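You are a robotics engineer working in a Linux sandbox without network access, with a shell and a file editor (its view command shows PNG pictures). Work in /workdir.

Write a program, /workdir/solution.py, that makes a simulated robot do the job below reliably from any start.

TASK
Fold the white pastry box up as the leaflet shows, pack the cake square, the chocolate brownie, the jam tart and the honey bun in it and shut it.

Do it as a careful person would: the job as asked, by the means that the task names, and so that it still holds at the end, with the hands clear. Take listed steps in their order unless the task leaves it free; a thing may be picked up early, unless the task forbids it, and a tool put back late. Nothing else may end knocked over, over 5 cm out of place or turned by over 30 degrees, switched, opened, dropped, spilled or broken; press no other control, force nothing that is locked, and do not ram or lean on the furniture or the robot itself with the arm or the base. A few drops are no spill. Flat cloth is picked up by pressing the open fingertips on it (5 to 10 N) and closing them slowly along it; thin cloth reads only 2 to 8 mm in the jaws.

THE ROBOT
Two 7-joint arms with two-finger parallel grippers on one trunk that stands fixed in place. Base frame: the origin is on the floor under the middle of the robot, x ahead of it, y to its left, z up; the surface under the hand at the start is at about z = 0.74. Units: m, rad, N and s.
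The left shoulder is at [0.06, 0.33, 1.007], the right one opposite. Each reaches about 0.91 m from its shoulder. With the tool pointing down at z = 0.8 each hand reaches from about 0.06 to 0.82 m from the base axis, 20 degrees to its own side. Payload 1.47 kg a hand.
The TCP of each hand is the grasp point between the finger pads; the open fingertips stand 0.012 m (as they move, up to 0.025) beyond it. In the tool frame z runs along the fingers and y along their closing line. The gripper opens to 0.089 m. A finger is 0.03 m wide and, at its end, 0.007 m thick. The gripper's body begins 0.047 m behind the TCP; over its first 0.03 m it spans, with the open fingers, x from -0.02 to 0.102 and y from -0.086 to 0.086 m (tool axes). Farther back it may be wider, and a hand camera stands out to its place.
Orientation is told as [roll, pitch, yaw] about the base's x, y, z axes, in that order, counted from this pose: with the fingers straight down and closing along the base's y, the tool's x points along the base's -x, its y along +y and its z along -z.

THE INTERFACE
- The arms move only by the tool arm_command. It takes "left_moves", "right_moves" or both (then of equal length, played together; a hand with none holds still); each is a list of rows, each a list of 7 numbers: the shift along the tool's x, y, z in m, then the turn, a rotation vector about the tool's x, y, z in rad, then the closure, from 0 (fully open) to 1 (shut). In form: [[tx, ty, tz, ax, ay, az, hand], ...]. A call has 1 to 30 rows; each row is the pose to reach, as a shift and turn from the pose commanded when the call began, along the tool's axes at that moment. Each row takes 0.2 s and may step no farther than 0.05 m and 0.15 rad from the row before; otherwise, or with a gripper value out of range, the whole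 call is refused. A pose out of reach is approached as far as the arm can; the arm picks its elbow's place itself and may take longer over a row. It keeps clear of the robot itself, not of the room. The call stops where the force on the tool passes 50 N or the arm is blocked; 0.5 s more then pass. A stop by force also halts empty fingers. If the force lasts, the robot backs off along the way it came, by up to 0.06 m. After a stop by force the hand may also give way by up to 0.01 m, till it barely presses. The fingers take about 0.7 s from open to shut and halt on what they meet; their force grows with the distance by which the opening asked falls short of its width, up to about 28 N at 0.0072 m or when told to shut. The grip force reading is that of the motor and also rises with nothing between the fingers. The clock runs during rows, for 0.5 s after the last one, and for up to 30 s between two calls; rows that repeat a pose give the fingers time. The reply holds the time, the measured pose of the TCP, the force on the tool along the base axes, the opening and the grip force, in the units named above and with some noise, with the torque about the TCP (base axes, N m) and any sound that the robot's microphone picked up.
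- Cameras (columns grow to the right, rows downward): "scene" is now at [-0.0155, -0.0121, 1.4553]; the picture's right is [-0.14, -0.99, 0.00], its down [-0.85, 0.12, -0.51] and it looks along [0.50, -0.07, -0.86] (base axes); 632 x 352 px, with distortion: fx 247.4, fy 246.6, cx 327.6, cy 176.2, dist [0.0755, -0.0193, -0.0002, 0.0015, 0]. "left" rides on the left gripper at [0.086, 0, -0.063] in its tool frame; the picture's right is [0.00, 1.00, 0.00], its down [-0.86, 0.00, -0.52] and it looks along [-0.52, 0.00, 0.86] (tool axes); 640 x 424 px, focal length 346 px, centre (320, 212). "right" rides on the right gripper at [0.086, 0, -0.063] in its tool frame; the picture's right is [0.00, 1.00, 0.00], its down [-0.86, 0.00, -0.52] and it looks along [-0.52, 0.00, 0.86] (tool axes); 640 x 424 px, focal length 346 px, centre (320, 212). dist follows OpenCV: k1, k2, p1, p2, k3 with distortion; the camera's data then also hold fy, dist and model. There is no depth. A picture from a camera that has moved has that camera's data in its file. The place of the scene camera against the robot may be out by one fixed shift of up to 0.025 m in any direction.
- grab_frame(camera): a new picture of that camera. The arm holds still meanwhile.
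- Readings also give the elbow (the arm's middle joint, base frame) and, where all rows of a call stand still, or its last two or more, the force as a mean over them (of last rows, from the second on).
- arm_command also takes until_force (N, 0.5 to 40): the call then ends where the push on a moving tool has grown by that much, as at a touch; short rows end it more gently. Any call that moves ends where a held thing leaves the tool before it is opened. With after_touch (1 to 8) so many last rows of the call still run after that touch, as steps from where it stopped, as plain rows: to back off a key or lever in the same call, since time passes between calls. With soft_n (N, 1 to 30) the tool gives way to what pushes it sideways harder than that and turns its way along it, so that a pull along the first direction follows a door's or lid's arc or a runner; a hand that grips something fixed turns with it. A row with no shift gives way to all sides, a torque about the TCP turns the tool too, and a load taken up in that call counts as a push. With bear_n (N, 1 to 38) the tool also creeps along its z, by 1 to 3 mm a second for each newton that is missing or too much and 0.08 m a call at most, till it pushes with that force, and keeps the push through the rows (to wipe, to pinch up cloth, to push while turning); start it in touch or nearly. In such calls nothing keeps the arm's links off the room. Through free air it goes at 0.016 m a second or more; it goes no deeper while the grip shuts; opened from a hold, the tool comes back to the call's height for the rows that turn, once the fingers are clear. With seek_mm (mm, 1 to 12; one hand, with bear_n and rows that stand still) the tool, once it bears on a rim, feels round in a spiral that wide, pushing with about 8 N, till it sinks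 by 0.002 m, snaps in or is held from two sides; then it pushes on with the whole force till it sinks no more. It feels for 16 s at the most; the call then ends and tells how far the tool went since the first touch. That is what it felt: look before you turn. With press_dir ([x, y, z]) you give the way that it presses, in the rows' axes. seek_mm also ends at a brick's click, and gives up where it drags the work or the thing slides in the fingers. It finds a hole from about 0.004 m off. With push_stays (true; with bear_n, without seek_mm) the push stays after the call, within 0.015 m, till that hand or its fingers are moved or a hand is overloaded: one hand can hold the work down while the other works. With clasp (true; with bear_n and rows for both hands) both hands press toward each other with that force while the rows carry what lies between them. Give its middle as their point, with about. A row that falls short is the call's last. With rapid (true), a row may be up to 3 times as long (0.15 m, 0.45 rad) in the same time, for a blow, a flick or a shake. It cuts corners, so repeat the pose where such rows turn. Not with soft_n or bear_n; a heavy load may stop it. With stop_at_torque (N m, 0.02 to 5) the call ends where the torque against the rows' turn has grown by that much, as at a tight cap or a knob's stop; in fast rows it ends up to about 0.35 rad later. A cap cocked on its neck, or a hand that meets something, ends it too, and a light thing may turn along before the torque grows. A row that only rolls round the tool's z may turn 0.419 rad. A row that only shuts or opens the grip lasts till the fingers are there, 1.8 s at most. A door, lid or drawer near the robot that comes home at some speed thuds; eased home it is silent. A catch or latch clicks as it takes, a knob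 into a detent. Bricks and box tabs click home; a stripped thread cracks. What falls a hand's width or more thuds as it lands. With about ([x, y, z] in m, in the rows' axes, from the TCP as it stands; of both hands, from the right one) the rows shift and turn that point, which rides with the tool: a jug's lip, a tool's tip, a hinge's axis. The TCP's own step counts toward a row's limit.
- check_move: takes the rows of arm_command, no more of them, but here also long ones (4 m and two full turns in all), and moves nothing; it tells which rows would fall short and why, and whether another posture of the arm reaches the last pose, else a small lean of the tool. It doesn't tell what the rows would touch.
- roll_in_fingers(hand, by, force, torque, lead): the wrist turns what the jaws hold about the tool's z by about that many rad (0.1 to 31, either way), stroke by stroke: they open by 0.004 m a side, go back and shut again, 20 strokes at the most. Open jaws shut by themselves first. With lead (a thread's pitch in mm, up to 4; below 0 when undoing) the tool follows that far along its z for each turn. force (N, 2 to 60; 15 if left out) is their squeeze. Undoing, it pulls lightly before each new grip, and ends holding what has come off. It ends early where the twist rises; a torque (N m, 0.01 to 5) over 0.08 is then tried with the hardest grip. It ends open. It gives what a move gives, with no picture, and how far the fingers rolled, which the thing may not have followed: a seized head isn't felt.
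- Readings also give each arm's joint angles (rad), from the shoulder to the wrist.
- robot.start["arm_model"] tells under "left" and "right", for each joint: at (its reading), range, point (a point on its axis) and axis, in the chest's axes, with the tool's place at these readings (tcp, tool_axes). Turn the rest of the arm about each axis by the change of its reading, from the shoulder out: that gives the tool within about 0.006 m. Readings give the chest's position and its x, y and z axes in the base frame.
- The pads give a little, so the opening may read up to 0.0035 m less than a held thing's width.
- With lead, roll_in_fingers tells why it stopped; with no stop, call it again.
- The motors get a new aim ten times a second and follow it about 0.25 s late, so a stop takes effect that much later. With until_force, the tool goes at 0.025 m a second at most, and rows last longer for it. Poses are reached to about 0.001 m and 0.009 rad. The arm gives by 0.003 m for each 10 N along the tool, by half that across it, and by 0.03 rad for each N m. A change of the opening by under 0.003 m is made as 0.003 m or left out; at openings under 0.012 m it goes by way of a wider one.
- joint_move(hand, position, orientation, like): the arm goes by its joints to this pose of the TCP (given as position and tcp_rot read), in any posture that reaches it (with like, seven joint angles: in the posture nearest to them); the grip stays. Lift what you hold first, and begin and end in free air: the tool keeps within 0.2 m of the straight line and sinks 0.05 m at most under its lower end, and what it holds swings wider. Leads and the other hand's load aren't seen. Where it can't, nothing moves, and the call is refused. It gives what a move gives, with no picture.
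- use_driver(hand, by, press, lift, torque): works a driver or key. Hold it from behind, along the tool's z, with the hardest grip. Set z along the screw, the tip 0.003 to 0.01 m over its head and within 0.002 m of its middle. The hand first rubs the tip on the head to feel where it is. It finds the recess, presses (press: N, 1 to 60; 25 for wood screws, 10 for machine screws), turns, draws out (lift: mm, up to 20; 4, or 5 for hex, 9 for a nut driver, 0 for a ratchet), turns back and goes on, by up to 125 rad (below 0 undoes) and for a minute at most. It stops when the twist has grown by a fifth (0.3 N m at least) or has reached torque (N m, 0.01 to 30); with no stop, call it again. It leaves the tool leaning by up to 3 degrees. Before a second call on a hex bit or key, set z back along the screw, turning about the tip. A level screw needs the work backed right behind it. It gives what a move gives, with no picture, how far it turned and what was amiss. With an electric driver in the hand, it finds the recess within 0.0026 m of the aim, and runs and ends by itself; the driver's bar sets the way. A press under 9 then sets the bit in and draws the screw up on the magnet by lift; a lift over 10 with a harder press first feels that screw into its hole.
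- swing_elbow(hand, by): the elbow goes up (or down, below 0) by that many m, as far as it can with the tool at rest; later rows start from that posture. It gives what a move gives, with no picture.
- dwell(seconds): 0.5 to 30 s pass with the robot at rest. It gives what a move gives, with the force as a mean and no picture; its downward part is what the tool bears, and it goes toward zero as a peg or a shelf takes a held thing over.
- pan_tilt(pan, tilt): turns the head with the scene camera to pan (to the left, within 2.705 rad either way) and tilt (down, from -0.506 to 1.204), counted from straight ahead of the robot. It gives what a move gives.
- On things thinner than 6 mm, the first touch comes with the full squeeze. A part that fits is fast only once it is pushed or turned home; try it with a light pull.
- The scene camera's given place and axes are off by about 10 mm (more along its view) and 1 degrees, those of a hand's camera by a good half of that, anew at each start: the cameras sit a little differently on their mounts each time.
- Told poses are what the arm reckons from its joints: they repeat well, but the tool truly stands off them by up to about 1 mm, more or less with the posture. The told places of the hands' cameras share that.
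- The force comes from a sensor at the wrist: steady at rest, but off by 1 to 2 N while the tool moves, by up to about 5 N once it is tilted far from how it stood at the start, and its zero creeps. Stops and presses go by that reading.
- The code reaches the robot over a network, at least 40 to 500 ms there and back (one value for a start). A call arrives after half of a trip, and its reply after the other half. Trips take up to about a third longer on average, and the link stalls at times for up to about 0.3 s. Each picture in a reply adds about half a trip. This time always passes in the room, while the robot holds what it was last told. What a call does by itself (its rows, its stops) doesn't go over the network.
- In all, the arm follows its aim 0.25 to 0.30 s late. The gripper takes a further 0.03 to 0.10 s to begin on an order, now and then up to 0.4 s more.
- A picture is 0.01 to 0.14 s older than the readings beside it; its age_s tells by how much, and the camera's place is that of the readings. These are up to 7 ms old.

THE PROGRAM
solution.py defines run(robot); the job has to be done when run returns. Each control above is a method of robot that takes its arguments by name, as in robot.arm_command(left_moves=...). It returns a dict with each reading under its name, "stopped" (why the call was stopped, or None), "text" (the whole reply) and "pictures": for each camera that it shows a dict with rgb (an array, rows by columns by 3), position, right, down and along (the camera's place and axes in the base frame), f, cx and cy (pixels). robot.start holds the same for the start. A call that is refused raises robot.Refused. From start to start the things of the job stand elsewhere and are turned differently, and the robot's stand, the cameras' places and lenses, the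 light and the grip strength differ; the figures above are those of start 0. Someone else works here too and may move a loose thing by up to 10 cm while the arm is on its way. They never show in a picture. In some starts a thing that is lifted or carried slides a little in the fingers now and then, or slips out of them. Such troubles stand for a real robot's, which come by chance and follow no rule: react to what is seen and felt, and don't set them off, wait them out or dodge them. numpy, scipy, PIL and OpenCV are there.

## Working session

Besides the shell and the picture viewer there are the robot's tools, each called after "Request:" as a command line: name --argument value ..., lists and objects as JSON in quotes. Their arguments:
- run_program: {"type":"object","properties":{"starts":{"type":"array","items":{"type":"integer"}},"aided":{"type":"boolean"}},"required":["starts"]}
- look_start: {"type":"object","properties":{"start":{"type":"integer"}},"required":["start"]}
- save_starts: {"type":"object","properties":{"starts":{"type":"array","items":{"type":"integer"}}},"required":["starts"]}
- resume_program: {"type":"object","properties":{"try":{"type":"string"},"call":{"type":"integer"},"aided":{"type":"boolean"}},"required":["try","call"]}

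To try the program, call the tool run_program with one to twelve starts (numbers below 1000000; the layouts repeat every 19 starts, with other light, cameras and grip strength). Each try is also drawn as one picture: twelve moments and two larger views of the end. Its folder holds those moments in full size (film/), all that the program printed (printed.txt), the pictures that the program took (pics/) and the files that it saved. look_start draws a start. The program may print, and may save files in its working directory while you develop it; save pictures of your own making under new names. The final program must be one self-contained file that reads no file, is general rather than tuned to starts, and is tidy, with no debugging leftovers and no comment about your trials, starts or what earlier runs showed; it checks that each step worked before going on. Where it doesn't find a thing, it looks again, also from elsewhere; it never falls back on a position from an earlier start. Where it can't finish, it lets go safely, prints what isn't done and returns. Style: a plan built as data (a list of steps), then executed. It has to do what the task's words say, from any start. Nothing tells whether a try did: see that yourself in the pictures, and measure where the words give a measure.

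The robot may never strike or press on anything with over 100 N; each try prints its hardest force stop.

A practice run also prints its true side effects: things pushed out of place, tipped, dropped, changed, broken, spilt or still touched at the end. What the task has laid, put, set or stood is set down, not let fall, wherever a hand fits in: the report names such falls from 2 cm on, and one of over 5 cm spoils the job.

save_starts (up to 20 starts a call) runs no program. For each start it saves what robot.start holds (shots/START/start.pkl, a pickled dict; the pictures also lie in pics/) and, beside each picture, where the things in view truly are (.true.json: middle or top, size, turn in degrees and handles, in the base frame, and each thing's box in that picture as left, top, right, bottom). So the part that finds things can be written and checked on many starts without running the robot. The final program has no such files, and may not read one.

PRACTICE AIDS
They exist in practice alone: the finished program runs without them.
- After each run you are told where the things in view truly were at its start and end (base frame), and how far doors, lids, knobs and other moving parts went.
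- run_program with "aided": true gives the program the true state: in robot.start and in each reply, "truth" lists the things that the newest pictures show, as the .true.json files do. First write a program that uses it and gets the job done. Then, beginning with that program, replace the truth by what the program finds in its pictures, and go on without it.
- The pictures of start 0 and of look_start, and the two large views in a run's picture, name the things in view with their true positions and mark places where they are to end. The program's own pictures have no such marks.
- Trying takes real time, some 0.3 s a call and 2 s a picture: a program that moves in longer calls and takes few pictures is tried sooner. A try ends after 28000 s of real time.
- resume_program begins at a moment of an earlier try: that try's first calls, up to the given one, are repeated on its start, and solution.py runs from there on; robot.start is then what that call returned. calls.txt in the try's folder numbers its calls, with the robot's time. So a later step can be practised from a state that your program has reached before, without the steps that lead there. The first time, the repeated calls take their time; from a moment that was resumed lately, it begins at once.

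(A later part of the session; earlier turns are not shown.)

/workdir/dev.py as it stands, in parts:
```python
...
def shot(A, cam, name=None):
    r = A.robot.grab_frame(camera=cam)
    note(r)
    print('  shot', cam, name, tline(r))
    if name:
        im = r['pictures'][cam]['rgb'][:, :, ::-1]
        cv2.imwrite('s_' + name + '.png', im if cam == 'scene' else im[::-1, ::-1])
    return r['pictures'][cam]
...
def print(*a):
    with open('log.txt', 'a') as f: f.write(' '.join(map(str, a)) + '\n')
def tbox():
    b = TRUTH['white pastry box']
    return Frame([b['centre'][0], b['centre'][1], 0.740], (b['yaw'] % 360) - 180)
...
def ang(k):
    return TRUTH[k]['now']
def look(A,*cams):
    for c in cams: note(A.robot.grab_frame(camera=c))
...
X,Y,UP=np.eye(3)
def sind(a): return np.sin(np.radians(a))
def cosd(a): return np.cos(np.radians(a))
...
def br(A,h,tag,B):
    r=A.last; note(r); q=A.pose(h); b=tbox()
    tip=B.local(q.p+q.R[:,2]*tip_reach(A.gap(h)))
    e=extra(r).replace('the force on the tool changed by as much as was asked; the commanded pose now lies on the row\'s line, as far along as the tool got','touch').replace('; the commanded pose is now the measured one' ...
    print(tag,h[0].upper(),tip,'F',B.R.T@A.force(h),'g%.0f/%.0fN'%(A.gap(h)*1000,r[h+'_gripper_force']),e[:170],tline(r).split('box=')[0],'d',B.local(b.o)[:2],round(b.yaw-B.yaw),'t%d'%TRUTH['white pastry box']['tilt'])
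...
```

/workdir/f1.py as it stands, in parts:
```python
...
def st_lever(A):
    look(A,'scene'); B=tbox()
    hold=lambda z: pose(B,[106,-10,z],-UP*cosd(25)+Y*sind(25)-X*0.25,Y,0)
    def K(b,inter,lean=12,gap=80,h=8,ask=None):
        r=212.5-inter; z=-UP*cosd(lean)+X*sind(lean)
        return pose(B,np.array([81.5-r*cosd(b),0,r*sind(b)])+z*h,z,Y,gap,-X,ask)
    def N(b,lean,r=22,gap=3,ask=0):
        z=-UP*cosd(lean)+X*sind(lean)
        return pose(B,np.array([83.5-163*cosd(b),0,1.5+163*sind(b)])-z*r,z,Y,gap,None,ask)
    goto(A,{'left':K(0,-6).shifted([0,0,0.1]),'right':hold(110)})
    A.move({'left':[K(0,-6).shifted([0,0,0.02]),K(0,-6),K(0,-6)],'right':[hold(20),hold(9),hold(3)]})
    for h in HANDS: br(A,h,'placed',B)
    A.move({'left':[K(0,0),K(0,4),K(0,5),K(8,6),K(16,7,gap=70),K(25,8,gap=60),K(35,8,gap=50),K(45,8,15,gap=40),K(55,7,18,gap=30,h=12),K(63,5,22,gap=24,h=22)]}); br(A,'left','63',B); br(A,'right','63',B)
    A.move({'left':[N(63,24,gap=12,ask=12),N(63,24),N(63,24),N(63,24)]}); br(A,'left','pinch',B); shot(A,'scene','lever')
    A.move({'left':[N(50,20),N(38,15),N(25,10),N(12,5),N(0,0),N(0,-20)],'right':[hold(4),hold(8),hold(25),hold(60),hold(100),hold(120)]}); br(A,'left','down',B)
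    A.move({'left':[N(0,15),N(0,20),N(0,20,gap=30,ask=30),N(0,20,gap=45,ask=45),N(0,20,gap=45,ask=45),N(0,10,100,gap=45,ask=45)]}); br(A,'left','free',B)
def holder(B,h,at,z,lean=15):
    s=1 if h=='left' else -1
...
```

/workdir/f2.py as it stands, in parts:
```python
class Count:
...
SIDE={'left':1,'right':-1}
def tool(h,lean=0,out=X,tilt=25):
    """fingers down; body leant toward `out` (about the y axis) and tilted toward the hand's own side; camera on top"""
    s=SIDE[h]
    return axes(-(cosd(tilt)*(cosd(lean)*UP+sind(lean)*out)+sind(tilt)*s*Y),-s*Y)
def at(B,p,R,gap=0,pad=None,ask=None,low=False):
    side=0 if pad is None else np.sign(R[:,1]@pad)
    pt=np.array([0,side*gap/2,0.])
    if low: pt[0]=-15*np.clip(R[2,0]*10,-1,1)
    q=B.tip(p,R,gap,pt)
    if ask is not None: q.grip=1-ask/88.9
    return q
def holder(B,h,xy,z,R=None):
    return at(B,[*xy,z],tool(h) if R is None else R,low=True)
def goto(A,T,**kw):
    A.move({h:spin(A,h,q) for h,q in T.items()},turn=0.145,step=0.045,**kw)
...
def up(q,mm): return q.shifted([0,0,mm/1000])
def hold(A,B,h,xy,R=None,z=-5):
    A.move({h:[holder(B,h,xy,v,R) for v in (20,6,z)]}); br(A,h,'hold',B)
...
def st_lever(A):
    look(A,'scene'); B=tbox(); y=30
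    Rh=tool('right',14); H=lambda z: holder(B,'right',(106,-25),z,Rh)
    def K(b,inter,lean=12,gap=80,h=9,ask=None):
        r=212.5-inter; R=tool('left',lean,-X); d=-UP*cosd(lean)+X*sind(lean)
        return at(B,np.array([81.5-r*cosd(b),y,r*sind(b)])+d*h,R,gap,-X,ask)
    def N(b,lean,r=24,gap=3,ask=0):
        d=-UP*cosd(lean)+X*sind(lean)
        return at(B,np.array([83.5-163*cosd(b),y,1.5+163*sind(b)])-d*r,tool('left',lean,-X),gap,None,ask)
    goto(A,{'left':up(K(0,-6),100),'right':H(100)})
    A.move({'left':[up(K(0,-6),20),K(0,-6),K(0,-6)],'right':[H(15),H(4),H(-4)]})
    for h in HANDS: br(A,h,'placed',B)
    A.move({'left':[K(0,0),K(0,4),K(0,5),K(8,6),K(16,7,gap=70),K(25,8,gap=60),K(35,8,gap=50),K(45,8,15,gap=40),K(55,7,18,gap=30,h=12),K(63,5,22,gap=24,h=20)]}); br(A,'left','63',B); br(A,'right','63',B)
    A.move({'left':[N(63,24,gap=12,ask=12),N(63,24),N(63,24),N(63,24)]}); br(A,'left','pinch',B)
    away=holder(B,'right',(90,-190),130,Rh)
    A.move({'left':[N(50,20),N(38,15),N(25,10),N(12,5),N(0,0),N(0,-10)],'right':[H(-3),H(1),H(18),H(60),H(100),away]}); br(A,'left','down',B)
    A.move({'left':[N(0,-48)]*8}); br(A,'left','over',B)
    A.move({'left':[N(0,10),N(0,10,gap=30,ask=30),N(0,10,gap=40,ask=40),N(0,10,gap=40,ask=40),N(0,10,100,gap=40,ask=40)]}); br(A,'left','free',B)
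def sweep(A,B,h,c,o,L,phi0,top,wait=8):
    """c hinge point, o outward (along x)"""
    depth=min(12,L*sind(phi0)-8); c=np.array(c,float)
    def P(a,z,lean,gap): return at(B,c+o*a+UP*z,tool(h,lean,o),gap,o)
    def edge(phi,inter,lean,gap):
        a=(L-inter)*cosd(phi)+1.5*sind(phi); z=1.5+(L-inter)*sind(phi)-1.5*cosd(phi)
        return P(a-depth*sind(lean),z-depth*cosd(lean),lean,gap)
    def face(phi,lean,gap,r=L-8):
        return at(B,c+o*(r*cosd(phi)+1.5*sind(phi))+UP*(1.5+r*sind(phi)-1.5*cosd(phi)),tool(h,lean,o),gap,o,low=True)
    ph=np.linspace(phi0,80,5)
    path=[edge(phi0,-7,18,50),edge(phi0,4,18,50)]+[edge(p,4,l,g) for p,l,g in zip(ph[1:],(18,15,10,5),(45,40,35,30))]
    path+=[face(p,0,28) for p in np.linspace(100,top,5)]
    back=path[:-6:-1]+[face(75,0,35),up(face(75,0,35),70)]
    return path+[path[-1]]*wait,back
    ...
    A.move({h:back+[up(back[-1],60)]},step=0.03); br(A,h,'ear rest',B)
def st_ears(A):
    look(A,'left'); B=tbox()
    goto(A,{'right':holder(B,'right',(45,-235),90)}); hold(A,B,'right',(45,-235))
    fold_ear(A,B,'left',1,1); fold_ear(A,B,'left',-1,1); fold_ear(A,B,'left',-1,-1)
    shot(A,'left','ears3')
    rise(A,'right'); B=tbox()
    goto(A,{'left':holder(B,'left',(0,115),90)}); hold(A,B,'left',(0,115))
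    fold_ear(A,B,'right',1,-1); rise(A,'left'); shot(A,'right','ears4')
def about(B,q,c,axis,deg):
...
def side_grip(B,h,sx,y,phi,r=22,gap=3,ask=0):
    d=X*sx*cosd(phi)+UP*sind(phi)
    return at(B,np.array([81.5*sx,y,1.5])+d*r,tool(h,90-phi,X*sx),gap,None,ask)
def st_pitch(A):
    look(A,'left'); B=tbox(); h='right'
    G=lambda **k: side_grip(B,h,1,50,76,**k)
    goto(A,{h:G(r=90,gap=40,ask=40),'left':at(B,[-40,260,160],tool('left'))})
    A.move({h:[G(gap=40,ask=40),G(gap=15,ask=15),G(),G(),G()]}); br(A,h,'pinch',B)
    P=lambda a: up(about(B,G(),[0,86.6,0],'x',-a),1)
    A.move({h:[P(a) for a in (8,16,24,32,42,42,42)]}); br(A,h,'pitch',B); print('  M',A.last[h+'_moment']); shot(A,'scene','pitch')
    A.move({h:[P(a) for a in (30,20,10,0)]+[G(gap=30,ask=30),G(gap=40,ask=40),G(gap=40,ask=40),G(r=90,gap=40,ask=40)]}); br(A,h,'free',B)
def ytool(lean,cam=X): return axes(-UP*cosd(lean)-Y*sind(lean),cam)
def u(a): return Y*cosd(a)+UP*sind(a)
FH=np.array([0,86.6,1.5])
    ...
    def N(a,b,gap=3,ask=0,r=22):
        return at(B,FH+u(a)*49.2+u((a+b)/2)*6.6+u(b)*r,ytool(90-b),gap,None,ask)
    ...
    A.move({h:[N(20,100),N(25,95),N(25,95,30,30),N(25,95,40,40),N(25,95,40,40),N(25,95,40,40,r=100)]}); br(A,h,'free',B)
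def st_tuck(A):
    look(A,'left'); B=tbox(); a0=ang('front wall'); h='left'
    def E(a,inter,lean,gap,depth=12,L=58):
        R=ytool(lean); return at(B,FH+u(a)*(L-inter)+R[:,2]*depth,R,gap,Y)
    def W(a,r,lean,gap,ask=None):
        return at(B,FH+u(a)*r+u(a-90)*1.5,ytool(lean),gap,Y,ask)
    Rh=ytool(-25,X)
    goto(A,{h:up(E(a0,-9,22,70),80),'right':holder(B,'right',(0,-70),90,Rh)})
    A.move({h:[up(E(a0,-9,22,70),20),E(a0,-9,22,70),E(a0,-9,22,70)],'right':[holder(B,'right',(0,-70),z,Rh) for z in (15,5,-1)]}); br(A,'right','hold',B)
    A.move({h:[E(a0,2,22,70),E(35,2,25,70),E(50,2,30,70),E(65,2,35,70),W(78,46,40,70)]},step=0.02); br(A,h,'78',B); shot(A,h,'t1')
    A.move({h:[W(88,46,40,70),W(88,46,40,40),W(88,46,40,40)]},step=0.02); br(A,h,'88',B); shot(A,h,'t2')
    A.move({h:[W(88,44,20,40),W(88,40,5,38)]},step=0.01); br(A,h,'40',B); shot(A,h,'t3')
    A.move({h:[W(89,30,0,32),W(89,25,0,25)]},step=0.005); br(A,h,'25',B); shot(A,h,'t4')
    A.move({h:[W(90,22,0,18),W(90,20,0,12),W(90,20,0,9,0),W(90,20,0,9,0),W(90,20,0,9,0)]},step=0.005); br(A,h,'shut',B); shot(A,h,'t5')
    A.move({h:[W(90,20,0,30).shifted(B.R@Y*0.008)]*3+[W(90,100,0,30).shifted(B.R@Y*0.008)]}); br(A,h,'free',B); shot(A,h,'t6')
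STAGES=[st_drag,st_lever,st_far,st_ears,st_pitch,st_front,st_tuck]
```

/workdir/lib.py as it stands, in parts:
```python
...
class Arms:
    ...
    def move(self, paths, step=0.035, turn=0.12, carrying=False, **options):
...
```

Request:
resume_program --try "028_start17" --call 41 --aided true

```text
start 17: the program ran to its end; ended at 135 s after 23 calls; force stops 0; side effects: bake box is still touched; picture: runs/030_start17/film.png
truly, at the start (base frame, m): white pastry box middle [0.383, -0.165, 0.741], turned -176.0 degrees; cake square middle [0.535, 0.1, 0.752], turned 143.0 degrees; white pastry box inside top [0.383, -0.167, 0.743], turned -176.0 degrees; chocolate brownie middle [0.423, 0.258, 0.751], turned 101.0 degrees; jam tart middle [0.279, 0.058, 0.75], turned 169.0 degrees; honey bun middle [0.369, 0.143, 0.752], turned 29.0 degrees; box leaflet middle [0.647, -0.187, 0.873], turned -85.0 degrees; white pastry box back wall middle [0.39, -0.276, 0.741], turned to -0.0 degrees (shut 90.0, open 0.0); white pastry box left back ear middle [0.496, -0.269, 0.741], turned to 0.0 degrees (shut 90.0, open 0.0); white pastry box left side middle [0.489, -0.158, 0.741], turned to 0.0 degrees (shut 90.0, open 0.0); white pastry box right back ear middle [0.285, -0.282, 0.741], turned to 0.0 degrees (shut 90.0, open 0.0); white pastry box lid middle [0.397, -0.382, 0.741], turned to 0.0 degrees (shut 90.0, open 0.0); white pastry box left lid wing middle [0.493, -0.379, 0.741], turned to 0.0 degrees (shut 90.0, open 0.0); white pastry box right side middle [0.277, -0.172, 0.741], turned to 0.0 degrees (shut 90.0, open 0.0); white pastry box front wall middle [0.376, -0.054, 0.741], turned to -0.0 degrees (shut 90.0, open 0.0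); white pastry box left front ear middle [0.482, -0.046, 0.741], turned to -0.0 degrees (shut 90.0, open 0.0)
truly, at the end (base frame, m): white pastry box middle [0.315, -0.172, 0.741], turned -180.0 degrees; cake square middle [0.535, 0.1, 0.752], turned 143.0 degrees; white pastry box inside top [0.315, -0.174, 0.743], turned -180.0 degrees; chocolate brownie middle [0.423, 0.258, 0.751], turned 101.0 degrees; jam tart middle [0.279, 0.058, 0.75], turned 169.0 degrees; honey bun middle [0.369, 0.143, 0.752], turned 29.0 degrees; white pastry box back wall middle [0.315, -0.283, 0.743], turned to 4.0 degrees (shut 90.0, open 0.0); white pastry box left back ear middle [0.376, -0.261, 0.771], turned to 76.5 degrees (shut 90.0, open 0.0); white pastry box right back ear middle [0.251, -0.265, 0.773], turned to 70.2 degrees (shut 90.0, open 0.0); white pastry box inner wall middle [0.314, -0.056, 0.807], turned to 58.1 degrees (shut 90.0, open 0.0); white pastry box wall top middle [0.314, -0.051, 0.781], turned to 0.6 degrees (shut 90.0, open 0.0); white pastry box front wall middle [0.314, -0.069, 0.76], turned to 49.1 degrees (shut 90.0, open 0.0); white pastry box left front ear middle [0.373, -0.085, 0.772], turned to 84.2 degrees (shut 90.0, open 0.0); white pastry box right front ear middle [0.252, -0.08, 0.773], turned to 73.0 degrees (shut 90.0, open 0.0); white pastry box left side middle [0.402, -0.171, 0.766], turned to 77.0 degrees (shut 90.0, open 0.0); white pastry box right side middle [0.226, -0.172, 0.765], turned to 72.7 degrees (shut 90.0, open 0.0)
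truly, parts that move: white pastry box back wall turns from 90 (shut) to 0 (open) degrees: -0 at the start, -0 to 4 on the way, 4 at the end; white pastry box left back ear turns from 90 (shut) to 0 (open) degrees: 0 at the start, 0 to 76.9 on the way, 76.5 at the end; white pastry box left side turns from 90 (shut) to 0 (open) degrees: 0 at the start, 0 to 77.1 on the way, 77 at the end; white pastry box right back ear turns from 90 (shut) to 0 (open) degrees: 0 at the start, 0 to 70.6 on the way, 70.2 at the end; white pastry box lid turns from 90 (shut) to 0 (open) degrees: 0 at the start, -2.1 to 0 on the way, -1.4 at the end; white pastry box left lid wing turns from 90 (shut) to 0 (open) degrees: 0 at the start, 0 to 1.4 on the way, 1.4 at the end; white pastry box right side turns from 90 (shut) to 0 (open) degrees: 0 at the start, 0 to 74 on the way, 72.7 at the end; white pastry box front wall turns from 90 (shut) to 0 (open) degrees: -0 at the start, -0 to 92.2 on the way, 49.1 at the end
```

```bash
cd /workdir && grep -v shot runs/030_start17/log.txt | cut -c1-220; ./mont 30 3 0.7
```

```text
== st_front after call 41
hold R [ -0.9 -30.3   3.4] F [-8.6 -3.7 23.4] g0/19N  Ls=76 Rs=73 Lfe=84 Rfe=72 Lbe=77 Rbe=70 fw=18 wt=1 bw=4  d [0. 1.] 0 t0
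pinched L [  0.3 124.6  71.6] F [0.5 2.8 0.4] g3/22N  Ls=76 Rs=69 Lfe=84 Rfe=77 Lbe=77 Rbe=70 fw=61 wt=2 bw=4  d [1. 0.] 0 t0
132 L [  1.1 125.   28.3] F [-0.6  1.4  3.1] g3/21N  Ls=76 Rs=69 Lfe=83 Rfe=72 fw=8 wt=10 iw=114 lid=-2 Lw=1 flap=1  d [3. 0.] 1 t0
free L [ -0.1 127.2 129.3] F [ 0.   0.2 -0.2] g40/0N  Ls=76 Rs=69 Lfe=83 Rfe=72 fw=23 wt=1 iw=58 lid=-2 Lw=1 flap=1  d [ 0. -1.] 0 t0
== st_tuck after call 48
hold R [ -0.6 -70.    3.4] F [-6.8 -0.6 23. ] g0/20N  Ls=76 Rs=69 Lfe=83 Rfe=72 Lbe=77 Rbe=70 fw=23 wt=1 iw=58 bw=4 lid=-2  d [0. 0.] 0 t0
78 L [ 0.3 73.5 70.2] F [ 0.1  2.9 -0.6] g71/2N  Ls=76 Rs=68 Lfe=84 Rfe=82 Lbe=77 Rbe=70 fw=72 wt=1 iw=58 bw=4 lid=-2  d [1. 0.] 0 t1
88 L [ 0.8 78.9 62.3] F [0.8 4.5 0.1] g51/24N  Ls=75 Rs=68 Lfe=85 Rfe=84 Lbe=77 Rbe=70 fw=76 wt=-9 iw=78 bw=4 lid=-2 Lw=1  d [1. 0.] 0 t0
40 L [ 1.3 63.6 56.8] F [-1.6 -5.6 13.5] g48/23N  Ls=76 Rs=71 Lfe=95 Rfe=107 Lbe=77 Rbe=70 fw=89 wt=1 iw=79 bw=4 lid=-2 Lw=1  d [1. 0.] 0 t0
25 L [ 1.7 61.2 52.3] F [-3.9 -8.5 30.9] g49/24N  Ls=77 Rs=74 Lfe=99 Rfe=113 Lbe=77 Rbe=70 fw=92 iw=84 bw=4 lid=-2 Lw=1  d [1. 0.] 0 t0
shut L [ 3.  80.5 37. ] F [-1.3  2.3 21.2] g47/20N  Ls=77 Rs=74 Lfe=84 Rfe=87 Lbe=77 Rbe=70 fw=72 wt=3 iw=90 bw=4 lid=-2 Lw=1  d [2. 0.] 0 t0
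free L [  0.2  81.3 101.3] F [-0.1  0.   0.4] g30/0N  Ls=77 Rs=73 Lfe=84 Rfe=73 Lbe=76 Rbe=70 fw=49 wt=1 iw=58 bw=4 lid=-1 Lw=1  d [2. 0.] 0 t0
== end 64
```

View /workdir/v/a.png

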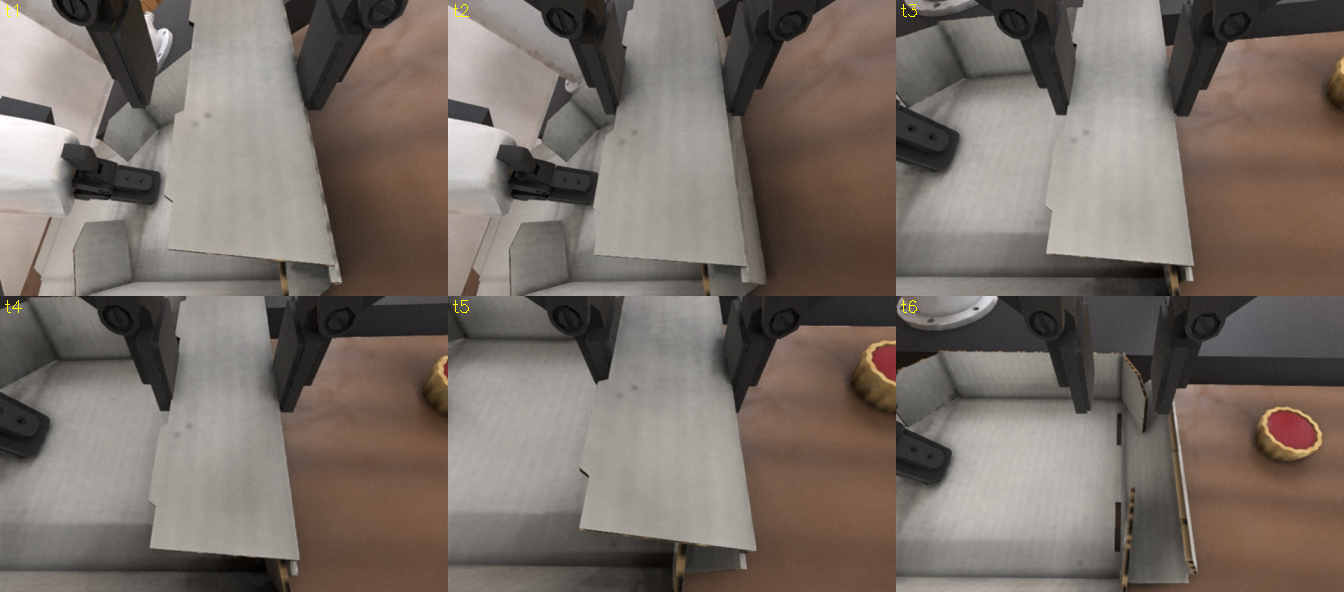

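```bash
cd /workdir && python3 - <<'E'
s=open('/workdir/f2.py').read()
i=s.index("def st_tuck")
s=s[:i]+'''def st_tuck(A):
    look(A,'left'); B=tbox(); h='left'
    def P(a,r,lean=0): return at(B,FH+u(a)*r+Y*5,ytool(lean))
    def I(y,z,gap,lean=0,ask=None): return at(B,[0,y,z],ytool(lean),gap,-Y,ask)
    Rh=ytool(-25,X)
    goto(A,{h:up(P(28,84),80),'right':holder(B,'right',(0,-70),90,Rh)})
    A.move({h:[up(P(28,84),20),P(28,84),P(28,84)],'right':[holder(B,'right',(0,-70),z,Rh) for z in (15,5,0)]}); br(A,'right','hold',B)
    A.move({h:[P(40,75),P(55,74),P(70,73),P(85,72),P(100,70),P(110,66),I(60,57,0)]},step=0.02); br(A,h,'over',B); shot(A,h,'t1')
    A.move({h:[I(60,56,10,-10),I(60,56,30,-12),I(60,55,50,-12),I(60,55,50,-12)]},step=0.02); br(A,h,'open',B); shot(A,h,'t2')
    A.move({h:[I(60,50,50),I(60,44,48),I(60,44,30),I(60,44,28)]},step=0.01); br(A,h,'44',B); shot(A,h,'t3')
    A.move({h:[I(62,36,26),I(66,29,22),I(70,26,18)]},step=0.005); br(A,h,'26',B); shot(A,h,'t4')
    A.move({h:[I(75,23,13),I(78.5,22,9.6,0,0),I(78.5,22,9.6,0,0),I(78.5,22,9.6,0,0)]},step=0.005); br(A,h,'shut',B); shot(A,h,'t5')
    A.move({h:[I(68,22,30)]*3+[I(68,100,30)]}); br(A,h,'free',B); shot(A,h,'t6')
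STAGES=[st_drag,st_lever,st_far,st_ears,st_pitch,st_front,st_tuck]
'''
open('/workdir/f2.py','w').write(s)
E
AT=48 ./mk tuck tuck f2.py && python3 sim.py 17 box=0.315,-0.17,0 fw=18
```

```text
== st_tuck after call 48
== end 48
```

Request:
resume_program --try "030_start17" --call 48 --aided true

```text
start 17: the program ran to its end; ended at 134 s after 15 calls; force stops 1, the hardest at 51 N; side effects: bake box is still touched; picture: runs/031_start17/film.png
truly, at the start (base frame, m): white pastry box middle [0.383, -0.165, 0.741], turned -176.0 degrees; cake square middle [0.535, 0.1, 0.752], turned 143.0 degrees; white pastry box inside top [0.383, -0.167, 0.743], turned -176.0 degrees; chocolate brownie middle [0.423, 0.258, 0.751], turned 101.0 degrees; jam tart middle [0.279, 0.058, 0.75], turned 169.0 degrees; honey bun middle [0.369, 0.143, 0.752], turned 29.0 degrees; box leaflet middle [0.647, -0.187, 0.873], turned -85.0 degrees; white pastry box back wall middle [0.39, -0.276, 0.741], turned to -0.0 degrees (shut 90.0, open 0.0); white pastry box left back ear middle [0.496, -0.269, 0.741], turned to 0.0 degrees (shut 90.0, open 0.0); white pastry box left side middle [0.489, -0.158, 0.741], turned to 0.0 degrees (shut 90.0, open 0.0); white pastry box right back ear middle [0.285, -0.282, 0.741], turned to 0.0 degrees (shut 90.0, open 0.0); white pastry box lid middle [0.397, -0.382, 0.741], turned to 0.0 degrees (shut 90.0, open 0.0); white pastry box left lid wing middle [0.493, -0.379, 0.741], turned to 0.0 degrees (shut 90.0, open 0.0); white pastry box right side middle [0.277, -0.172, 0.741], turned to 0.0 degrees (shut 90.0, open 0.0); white pastry box front wall middle [0.376, -0.054, 0.741], turned to -0.0 degrees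 (shut 90.0, open 0.0); white pastry box left front ear middle [0.482, -0.046, 0.741], turned to -0.0 degrees (shut 90.0, open 0.0)
truly, at the end (base frame, m): white pastry box middle [0.316, -0.175, 0.741], turned -180.0 degrees; cake square middle [0.535, 0.1, 0.752], turned 143.0 degrees; white pastry box inside top [0.316, -0.177, 0.743], turned -180.0 degrees; chocolate brownie middle [0.423, 0.258, 0.751], turned 101.0 degrees; jam tart middle [0.279, 0.058, 0.75], turned 169.0 degrees; honey bun middle [0.369, 0.143, 0.752], turned 29.0 degrees; white pastry box back wall middle [0.316, -0.286, 0.743], turned to 4.4 degrees (shut 90.0, open 0.0); white pastry box inner wall middle [0.316, -0.063, 0.808], turned to 58.5 degrees (shut 90.0, open 0.0); white pastry box left back ear middle [0.377, -0.265, 0.771], turned to 76.5 degrees (shut 90.0, open 0.0); white pastry box right back ear middle [0.252, -0.268, 0.772], turned to 70.1 degrees (shut 90.0, open 0.0); white pastry box wall top middle [0.316, -0.056, 0.783], turned to 1.5 degrees (shut 90.0, open 0.0); white pastry box front wall middle [0.316, -0.073, 0.761], turned to 51.7 degrees (shut 90.0, open 0.0); white pastry box right front ear middle [0.255, -0.084, 0.773], turned to 75.5 degrees (shut 90.0, open 0.0); white pastry box left front ear middle [0.374, -0.089, 0.772], turned to 84.4 degrees (shut 90.0, open 0.0); white pastry box left side middle [0.403, -0.175, 0.766], turned to 77.1 degrees (shut 90.0, open 0.0); white pastry box right side middle [0.227, -0.175, 0.765], turned to 74.3 degrees (shut 90.0, open 0.0)
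truly, parts that move: white pastry box back wall turns from 90 (shut) to 0 (open) degrees: -0 at the start, -0 to 4.4 on the way, 4.4 at the end; white pastry box left back ear turns from 90 (shut) to 0 (open) degrees: 0 at the start, 0 to 76.8 on the way, 76.5 at the end; white pastry box left side turns from 90 (shut) to 0 (open) degrees: 0 at the start, 0 to 81.1 on the way, 77.1 at the end; white pastry box right back ear turns from 90 (shut) to 0 (open) degrees: 0 at the start, 0 to 70.4 on the way, 70.1 at the end; white pastry box lid turns from 90 (shut) to 0 (open) degrees: 0 at the start, -1.8 to 0 on the way, -1.3 at the end; white pastry box left lid wing turns from 90 (shut) to 0 (open) degrees: 0 at the start, 0 to 1.4 on the way, 1.4 at the end; white pastry box right side turns from 90 (shut) to 0 (open) degrees: 0 at the start, 0 to 82.8 on the way, 74.3 at the end; white pastry box front wall turns from 90 (shut) to 0 (open) degrees: -0 at the start, -0 to 93.3 on the way, 51.7 at the end
```

```bash
cd /workdir && grep -v shot runs/031_start17/log.txt | cut -c1-220; ./mont 31 3 0.7
```

```text
== st_tuck after call 48
hold R [  0.2 -69.8   3.4] F [-5.8 -0.8 19.1] g0/19N  Ls=76 Rs=69 Lfe=83 Rfe=72 Lbe=76 Rbe=70 fw=23 wt=1 iw=58 bw=4 lid=-2  d [0. 0.] 0 t0
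over L [ 0.7 55.2 63.5] F [-0.8 -0.4  9.1] g0/20N  Ls=76 Rs=71 Lfe=94 Rfe=110 Lbe=76 Rbe=70 fw=79 wt=6 iw=87 bw=4 lid=-2  d [0. 0.] 0 t0
open L [ 0.5 79.2 66.5] F [ 1.1 -2.6  8.1] g51/2N  Ls=78 Rs=74 Lfe=93 Rfe=114 Lbe=76 Rbe=70 fw=80 wt=6 iw=90 bw=4 lid=-2  d [1. 0.] 0 t0
44 L [ 0.7 68.6 55. ] F [-1.7  1.  15.5] g30/7N  Ls=80 Rs=81 Lfe=106 Rfe=130 Lbe=76 Rbe=70 fw=93 wt=6 iw=89 bw=4 lid=-2  d [1. 0.] 0 t0
26 L [ 1.  68.6 54.1] F [-9.9  9.2 47. ] g28/21N  Ls=81 Rs=83 Lfe=108 Rfe=131 Lbe=76 Rbe=70 fw=93 wt=10 iw=85 bw=4 lid=-2  d [1. 0.] 0 t0
shut L [ 2.3 69.4 56.2] F [0.  4.7 6.8] g20/3N stops so far: 1, the hardest at 51 N | stopped in row 2 (left hand): the force on the tool passed its limit at 51 N (the readings are from after the stop) Ls=81 Rs=81 Lfe=11
free L [-0.4 81.9 97.1] F [0.1 0.  0.2] g30/0N stops so far: 1, the hardest at 51 N Ls=77 Rs=74 Lfe=84 Rfe=76 Lbe=76 Rbe=70 fw=52 wt=2 iw=58 bw=4 lid=-1 Lw=1  d [ 2. -4.] 0 t0
== end 63
```

View /workdir/v/a.png

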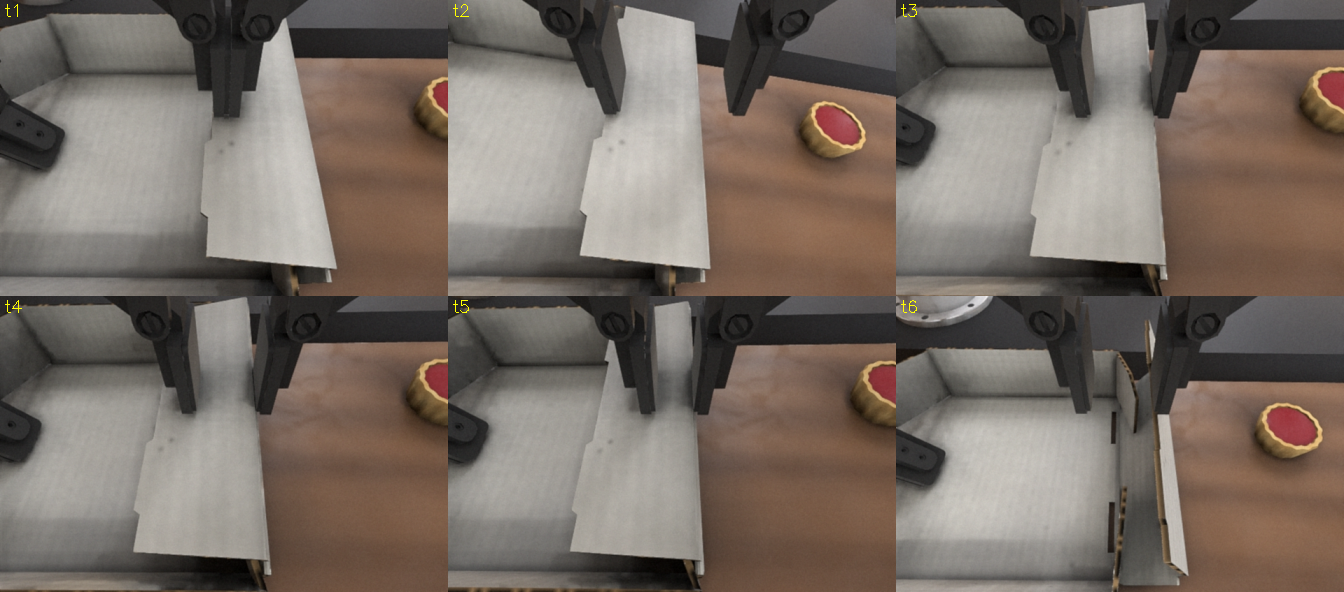

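```bash
cd /workdir
python3 - <<'E'
s=open('/workdir/f2.py').read()
a=s.index("    A.move({'left':[N(0,-48)]*8})"); b=s.index("def sweep")
s=s[:a]+"    A.move({'left':[N(0,15),N(0,20),N(0,20,gap=30,ask=30),N(0,20,gap=45,ask=45),N(0,20,gap=45,ask=45),N(0,10,100,gap=45,ask=45)]}); br(A,'left','free',B)\n"+s[b:]
s=s.replace("N(0,0),N(0,-10)]","N(0,0),N(0,-15)]")
a=s.index("def sweep"); b=s.index("def st_ears")
s=s[:a]+'''def sweep(A,B,h,c,o,L,phi0,top,press=4,wait=4):
    """c hinge point, o outward (along x)"""
    depth=min(12,L*sind(phi0)-8); c=np.array(c,float)
    def P(a,z,lean,gap): return at(B,c+o*a+UP*z,tool(h,lean,o),gap,o)
    def edge(phi,inter,lean,gap):
        a=(L-inter)*cosd(phi)+1.5*sind(phi); z=1.5+(L-inter)*sind(phi)-1.5*cosd(phi)
        return P(a-depth*sind(lean),z-depth*cosd(lean),lean,gap)
    def face(phi,lean,gap,r=L-10):
        return at(B,c+o*(r*cosd(phi)+1.5*sind(phi))+UP*(1.5+r*sind(phi)-1.5*cosd(phi)),tool(h,lean,o),gap,o,low=True)
    ph=np.linspace(phi0,80,5)
    path=[edge(phi0,-9,18,50),edge(phi0,4,18,50)]+[edge(p,4,l,g) for p,l,g in zip(ph[1:],(18,15,10,5),(45,40,35,30))]
    over=[face(p,-3,20) for p in np.linspace(100,top,6)]
    back=over[::-1]+[face(75,0,35),up(face(75,0,35),70)]
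    return path+over+[up(over[-1],-press)]*wait,back
def fold_side(A,h,sx):
    look(A,'left'); B=tbox(); s=SIDE[h]; o='left' if h=='right' else 'right'
    path,back=sweep(A,B,h,[81.5*sx,45*s,0],X*sx,49.5,ang('left side' if sx>0 else 'right side'),172)
    xy=(-40*sx,-78*s)
    goto(A,{h:up(path[0],80),o:holder(B,o,xy,90)})
    A.move({h:[up(path[0],20),path[0],path[0]],o:[holder(B,o,xy,z) for z in (15,5,-5)]}); br(A,o,'hold',B)
    A.move({h:path},step=0.02); br(A,h,'top',B)
    A.move({h:back},step=0.02); br(A,h,'rest',B)
    A.move({o:holder(B,o,xy,100)})
def st_far(A): fold_side(A,'right',1)
def st_near(A): fold_side(A,'left',-1)
def ear(B,h,sx,sy,top=170,z=14,r=38):
    def P(a,extra=0):
        R=tool(h,20*np.clip((a-90)/60,0,1),-X*sx); s=(48-z)/-R[2,2]
        C=np.array([R@[a*15,b*w,-d] for a in(-1,1) for b in(-1,1) for d,w in((0,6),(15,12),(s,13))])[:,:2]
        e=np.array([-sx*sind(a),sy*cosd(a)]); n=np.array([sx*cosd(a),sy*sind(a)])
        d=C@n; w=np.exp(-(d-d.min())/2); c=w@C/w.sum()
        p=np.array([sx*81.5,sy*83.2])+e*(r-c@e)+n*(1.5+extra-d.min())
        return at(B,[*p,z],R)
    return [P(10,28)]+[P(a) for a in np.linspace(10,top,10)],[P(a) for a in (145,120,95,75)]
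def fold_ear(A,B,h,sx,sy):
    path,back=ear(B,h,sx,sy)
    goto(A,{h:up(path[0],60)})
    A.move({h:path+[path[-1]]*3},step=0.02); br(A,h,'ear top',B)
    A.move({h:back+[up(back[-1],60)]},step=0.03); br(A,h,'ear rest',B)
'''+s[b:]
s=s.replace("hold(A,B,'right',(45,-235))","hold(A,B,'right',(45,-235),z=-2)").replace("    shot(A,'left','ears3')\n","").replace("; shot(A,'right','ears4')","").replace("; shot(A,'scene','pitch')","").replace("; print('  M',A.last[h+'_moment'])","")
s=s.replace("G=lambda **k: side_grip(B,h,1,50,76,**k)","G=lambda **k: side_grip(B,h,1,50,88,**k)")
s=s.replace("st_far,st_ears","st_far,st_near,st_ears")
open('/workdir/f2.py','w').write(s)
E
AT=2 ./mk lever tuck f2.py && python3 sim.py 17 box=0.315,-0.17,0 fw=18 Ls=27 Rs=55
```

```text
== st_lever after call 2
   st_lever 44 ikl=10@4/10
== st_far after call 2
   fold_side 69 hh=11@14/17
   fold_side 70 hh=11@1/11
== st_near after call 2
   fold_side 69 hh=11@14/17
   fold_side 70 hh=11@1/11
== st_ears after call 2
== st_pitch after call 2
== st_front after call 2
== st_tuck after call 2
== end 2
```

Request:
resume_program --try "026_start17" --call 2 --aided true

```text
start 17: the program ran to its end; ended at 143 s after 66 calls; force stops 2, the hardest at 59 N; side effects: bake box is still touched; picture: runs/032_start17/film.png
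truly, at the start (base frame, m): white pastry box middle [0.383, -0.165, 0.741], turned -176.0 degrees; cake square middle [0.535, 0.1, 0.752], turned 143.0 degrees; white pastry box inside top [0.383, -0.167, 0.743], turned -176.0 degrees; chocolate brownie middle [0.423, 0.258, 0.751], turned 101.0 degrees; jam tart middle [0.279, 0.058, 0.75], turned 169.0 degrees; honey bun middle [0.369, 0.143, 0.752], turned 29.0 degrees; box leaflet middle [0.647, -0.187, 0.873], turned -85.0 degrees; white pastry box back wall middle [0.39, -0.276, 0.741], turned to -0.0 degrees (shut 90.0, open 0.0); white pastry box left back ear middle [0.496, -0.269, 0.741], turned to 0.0 degrees (shut 90.0, open 0.0); white pastry box left side middle [0.489, -0.158, 0.741], turned to 0.0 degrees (shut 90.0, open 0.0); white pastry box right back ear middle [0.285, -0.282, 0.741], turned to 0.0 degrees (shut 90.0, open 0.0); white pastry box lid middle [0.397, -0.382, 0.741], turned to 0.0 degrees (shut 90.0, open 0.0); white pastry box left lid wing middle [0.493, -0.379, 0.741], turned to 0.0 degrees (shut 90.0, open 0.0); white pastry box right side middle [0.277, -0.172, 0.741], turned to 0.0 degrees (shut 90.0, open 0.0); white pastry box front wall middle [0.376, -0.054, 0.741], turned to -0.0 degrees (shut 90.0, open 0.0); white pastry box left front ear middle [0.482, -0.046, 0.741], turned to -0.0 degrees (shut 90.0, open 0.0)
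truly, at the end (base frame, m): white pastry box middle [0.299, -0.277, 0.741], turned -161.0 degrees; cake square middle [0.535, 0.1, 0.752], turned 143.0 degrees; white pastry box inside top [0.3, -0.278, 0.743], turned -161.0 degrees; chocolate brownie middle [0.423, 0.258, 0.751], turned 101.0 degrees; jam tart middle [0.279, 0.058, 0.75], turned 169.0 degrees; honey bun middle [0.369, 0.143, 0.752], turned 29.0 degrees; white pastry box back wall middle [0.335, -0.382, 0.742], turned to 1.3 degrees (shut 90.0, open 0.0); white pastry box left back ear middle [0.42, -0.352, 0.765], turned to -10.7 degrees (shut 90.0, open 0.0); white pastry box right back ear middle [0.237, -0.409, 0.763], turned to -35.9 degrees (shut 90.0, open 0.0); white pastry box left side middle [0.38, -0.249, 0.766], turned to 81.8 degrees (shut 90.0, open 0.0); white pastry box right side middle [0.218, -0.304, 0.766], turned to 81.8 degrees (shut 90.0, open 0.0); white pastry box front wall middle [0.263, -0.171, 0.745], turned to 8.5 degrees (shut 90.0, open 0.0); white pastry box inner wall middle [0.248, -0.125, 0.767], turned to 2.4 degrees (shut 90.0, open 0.0); white pastry box wall top middle [0.255, -0.146, 0.751], turned to 26.5 degrees (shut 90.0, open 0.0); white pastry box lid middle [0.369, -0.482, 0.743], turned to -1.4 degrees (shut 90.0, open 0.0); white pastry box left front ear middle [0.361, -0.142, 0.763], turned to -34.4 degrees (shut 90.0, open 0.0)
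truly, parts that move: white pastry box back wall turns from 90 (shut) to 0 (open) degrees: -0 at the start, -0.2 to 23.7 on the way, 1.3 at the end; white pastry box left back ear turns from 90 (shut) to 0 (open) degrees: 0 at the start, -52.9 to 0.3 on the way, -10.7 at the end; white pastry box left side turns from 90 (shut) to 0 (open) degrees: 0 at the start, 0 to 154.5 on the way, 81.8 at the end; white pastry box right back ear turns from 90 (shut) to 0 (open) degrees: 0 at the start, -72.4 to 0 on the way, -35.9 at the end; white pastry box lid turns from 90 (shut) to 0 (open) degrees: 0 at the start, -1.8 to 0.2 on the way, -1.4 at the end; white pastry box left lid wing turns from 90 (shut) to 0 (open) degrees: 0 at the start, 0 to 1.4 on the way, 1.3 at the end; white pastry box right side turns from 90 (shut) to 0 (open) degrees: 0 at the start, 0 to 159.9 on the way, 81.8 at the end; white pastry box front wall turns from 90 (shut) to 0 (open) degrees: -0 at the start, -0.2 to 29.2 on the way, 8.5 at the end
```

```bash
cd /workdir && grep -v shot runs/032_start17/log.txt | cut -c1-200 | sed 's/ Lw=1//; s/ flap=1//; s/ lid=-[12]//' | tail -n +7; ./mont 32 3 0.7
```

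```text
down L [-72.7  30.1  24.9] F [0.4 0.2 1. ] g3/21N  Ls=27 Rs=103 Rbe=-5 fw=1 bw=6  d [4. 2.] 0 t1
free L [-97.6  29.8  99.7] F [ 0.4 -0.2  0.4] g46/0N  Rs=52 Rbe=-2 fw=1 bw=6  d [3. 3.] -1 t0
== st_far after call 9
hold L [-39.7  63.    9.1] F [-4.   4.8 19.6] g0/18N  Ls=27 Rs=52 fw=1 bw=6  d [ 0. -1.] 0 t0
top R [ 43.1 -30.3  20.5] F [ 7.9  3.9 22. ] g23/5N  Ls=154 Rs=52 Lfe=-53 Lbe=-53 Rbe=-2 bw=3  d [-1. -2.] -1 t0
rest R [ 76.  -31.6 116.2] F [ 0.2 -0.7 -0.1] g34/0N  Ls=82 Rs=52 Lfe=-35 Lbe=-35 Rbe=-2 bw=3  d [-1. -2.] -1 t0
== st_near after call 15
hold R [ 40.  -63.8   8.6] F [-7.7  0.6 29.1] g0/18N  Ls=82 Rs=49 Lbe=-35 Rbe=-2 bw=3  d [ 2.  -0.9] 0 t0
top L [-32.9  31.8  20.5] F [-4.   4.8 20. ] g21/3N  Ls=82 Rs=160 Lfe=-34 Rfe=-72 Lbe=-35 Rbe=-72 bw=3  d [ 3.  -0.9] 0 t0
rest L [-76.4  31.3 116. ] F [-0.1 -0.1  0.1] g35/0N  Ls=82 Rs=82 Rfe=-36 Lbe=-35 Rbe=-36 bw=3  d [ 4.  -0.9] 0 t0
== st_ears after call 21
hold R [  44.3 -220.6    8.8] F [-3.6  2.  16.5] g0/18N  Rs=82 Rfe=-36 Lbe=-35 bw=1  d [0. 0.] 0 t1
ear top L [57.7 93.7 34.7] F [ 0.1 -0.6  0.3] g0/0N stops so far: 1, the hardest at 59 N | stopped in row 12 (left hand): the force on the tool passed its limit at 59 N (the readings are from after th
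ear rest L [ 51.6 111.   74.9] F [0.2 0.3 0.2] g0/0N stops so far: 1, the hardest at 59 N Ls=81 Lfe=-28 Lbe=-35  d [-58.9 -33.1] 15 t0
ear top L [-66.   46.   14.7] F [0.3 0.1 0.4] g0/0N stops so far: 1, the hardest at 59 N Ls=81 Lfe=-28 Rfe=-34  d [-58.9 -33.1] 15 t0
ear rest L [-48.6 111.1  74.4] F [-0.1  0.3 -0.1] g0/0N stops so far: 1, the hardest at 59 N Lfe=-28 Lbe=-35  d [-58.9 -33.1] 15 t0
ear top L [-62.4 -63.   15.5] F [0.6 0.  0.6] g0/0N stops so far: 1, the hardest at 59 N Ls=84 Rs=66 Lbe=-34 Rbe=-36 bw=2  d [-56.9 -32. ] 14 t2
ear rest L [ -55.3 -121.9   74.7] F [ 0.3 -0.2  0.1] g0/0N stops so far: 1, the hardest at 59 N Ls=84 Rs=66 Lbe=-34 Rbe=-36 bw=2  d [-56.9 -32. ] 14 t2
hold L [ 0.9 99.9  9.5] F [-1.7  3.8 15.5] g0/9N stops so far: 1, the hardest at 59 N Ls=81 Rs=81 Lfe=-28 Rfe=-29  d [-0.4 -2. ] 1 t0
ear top R [  82.5 -144.5   34.6] F [ 0.5 -1.  -0.2] g0/18N stops so far: 2, the hardest at 59 N | stopped in row 9 (right hand): the force on the tool passed its limit at 54 N (the readings are from a
ear rest R [  49.6 -109.6   75. ] F [ 0.3 -0.7 -0.3] g0/18N stops so far: 2, the hardest at 59 N Ls=81 Rs=82 Lfe=-28 Rfe=-29 Lbe=-11 wt=1 bw=1  d [6.7 2.7] 4 t0
== st_pitch after call 40
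pinch R [82.1 48.8 23.9] F [-0.1 -0.4  3.2] g3/21N stops so far: 2, the hardest at 59 N Ls=88 Rs=82 Lfe=-28 Rfe=-29 Lbe=-11 Rbe=-36 wt=1 bw=1  d [-1.   0.3] 0 t0
pitch R [81.5 75.5 44.3] F [-1.  -0.1  5. ] g3/22N stops so far: 2, the hardest at 59 N Ls=90 Rs=82 Lfe=-39 Rfe=-35 Lbe=-11 Rbe=-36 fw=9 wt=4 iw=4 bw=1  d [-1.4 24.3] -1 t19
free R [84.6 49.4 91.2] F [ 0.2 -0.6 -0.3] g40/0N stops so far: 2, the hardest at 59 N Ls=82 Rs=82 Lfe=-38 Rfe=-33 Lbe=-11 Rbe=-36 fw=1 wt=1 iw=1 bw=2  d [-0.1  3.2] 0 t0
== st_front after call 45
hold R [ -0.7 -30.6   3.4] F [-6.6  0.  20.4] g0/20N stops so far: 2, the hardest at 59 N Ls=82 Rs=82 Lfe=-38 Rfe=-33 Lbe=-11 Rbe=-36 fw=1 wt=1 iw=1 bw=2  d [0. 0.] 0 t0
pinched L [  1.6 123.   70.9] F [1.1 2.  2.8] g0/18N stops so far: 2, the hardest at 59 N Ls=82 Rs=82 Lfe=-36 Rfe=-33 Lbe=-11 Rbe=-36 fw=19 wt=65 iw=14 bw=1  d [ 3.7 -5.2] 0 t0
132 L [  0.  123.6  26.7] F [-0.1  0.4  0.4] g0/20N stops so far: 2, the hardest at 59 N Ls=82 Lfe=-34 Rfe=-33 Lbe=-11 fw=9 wt=28 iw=2 bw=1  d [  4.6 -85.6] 3 t0
free L [  0.6 125.6 127.4] F [-0.2 -0.2  0.3] g40/0N stops so far: 2, the hardest at 59 N Lfe=-34 Rfe=-33 Lbe=-11 fw=9 wt=28 iw=2 bw=1  d [  4.6 -85.6] 3 t0
== st_tuck after call 53
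hold R [  1.5 -74.2   4.5] F [-0.3 -0.3  1.7] g0/20N stops so far: 2, the hardest at 59 N Ls=82 Rs=82 Lfe=-34 Rfe=-33 Lbe=-11 Rbe=-36 fw=8 wt=26 iw=2 bw=1  d [-0.3 -0.9] 0 t0
over L [ 0.8 60.3 55.8] F [0.1 0.1 0.3] g0/19N stops so far: 2, the hardest at 59 N Ls=82 Rs=82 Lfe=-34 Rfe=-33 Lbe=-11 Rbe=-36 fw=8 wt=26 iw=2 bw=1  d [0. 0.] 0 t0
open L [ 1.  84.9 59.2] F [-0.1 -0.1 -0.1] g50/0N stops so far: 2, the hardest at 59 N Ls=82 Rs=82 Lfe=-34 Rfe=-33 Lbe=-11 Rbe=-36 fw=8 wt=26 iw=2 bw=1  d [0. 0.] 0 t0
44 L [ 0.7 74.2 42.9] F [-0.3  0.1  0.8] g30/0N stops so far: 2, the hardest at 59 N Ls=82 Rs=82 Lfe=-34 Rfe=-33 Lbe=-11 Rbe=-36 fw=8 wt=26 iw=2 bw=1  d [0. 0.] 0 t0
26 L [ 0.8 79.4 25. ] F [-0.   0.2  0. ] g18/0N stops so far: 2, the hardest at 59 N Ls=82 Rs=82 Lfe=-34 Rfe=-33 Lbe=-11 Rbe=-36 fw=8 wt=26 iw=2 bw=1  d [0. 0.] 0 t0
shut L [ 0.8 83.5 21.7] F [-0.1 -0.1  0.5] g0/20N stops so far: 2, the hardest at 59 N Ls=82 Rs=82 Lfe=-34 Rfe=-33 Lbe=-11 Rbe=-36 fw=8 wt=26 iw=2 bw=1  d [0. 0.] 0 t0
free L [ 0.7 83.1 99.7] F [-0.1  0.1 -0.2] g30/0N stops so far: 2, the hardest at 59 N Ls=82 Rs=82 Lfe=-34 Lbe=-11 Rbe=-36 fw=8 wt=26 iw=2 bw=1  d [-0.3 -0.9] 0 t0
== end 68
```

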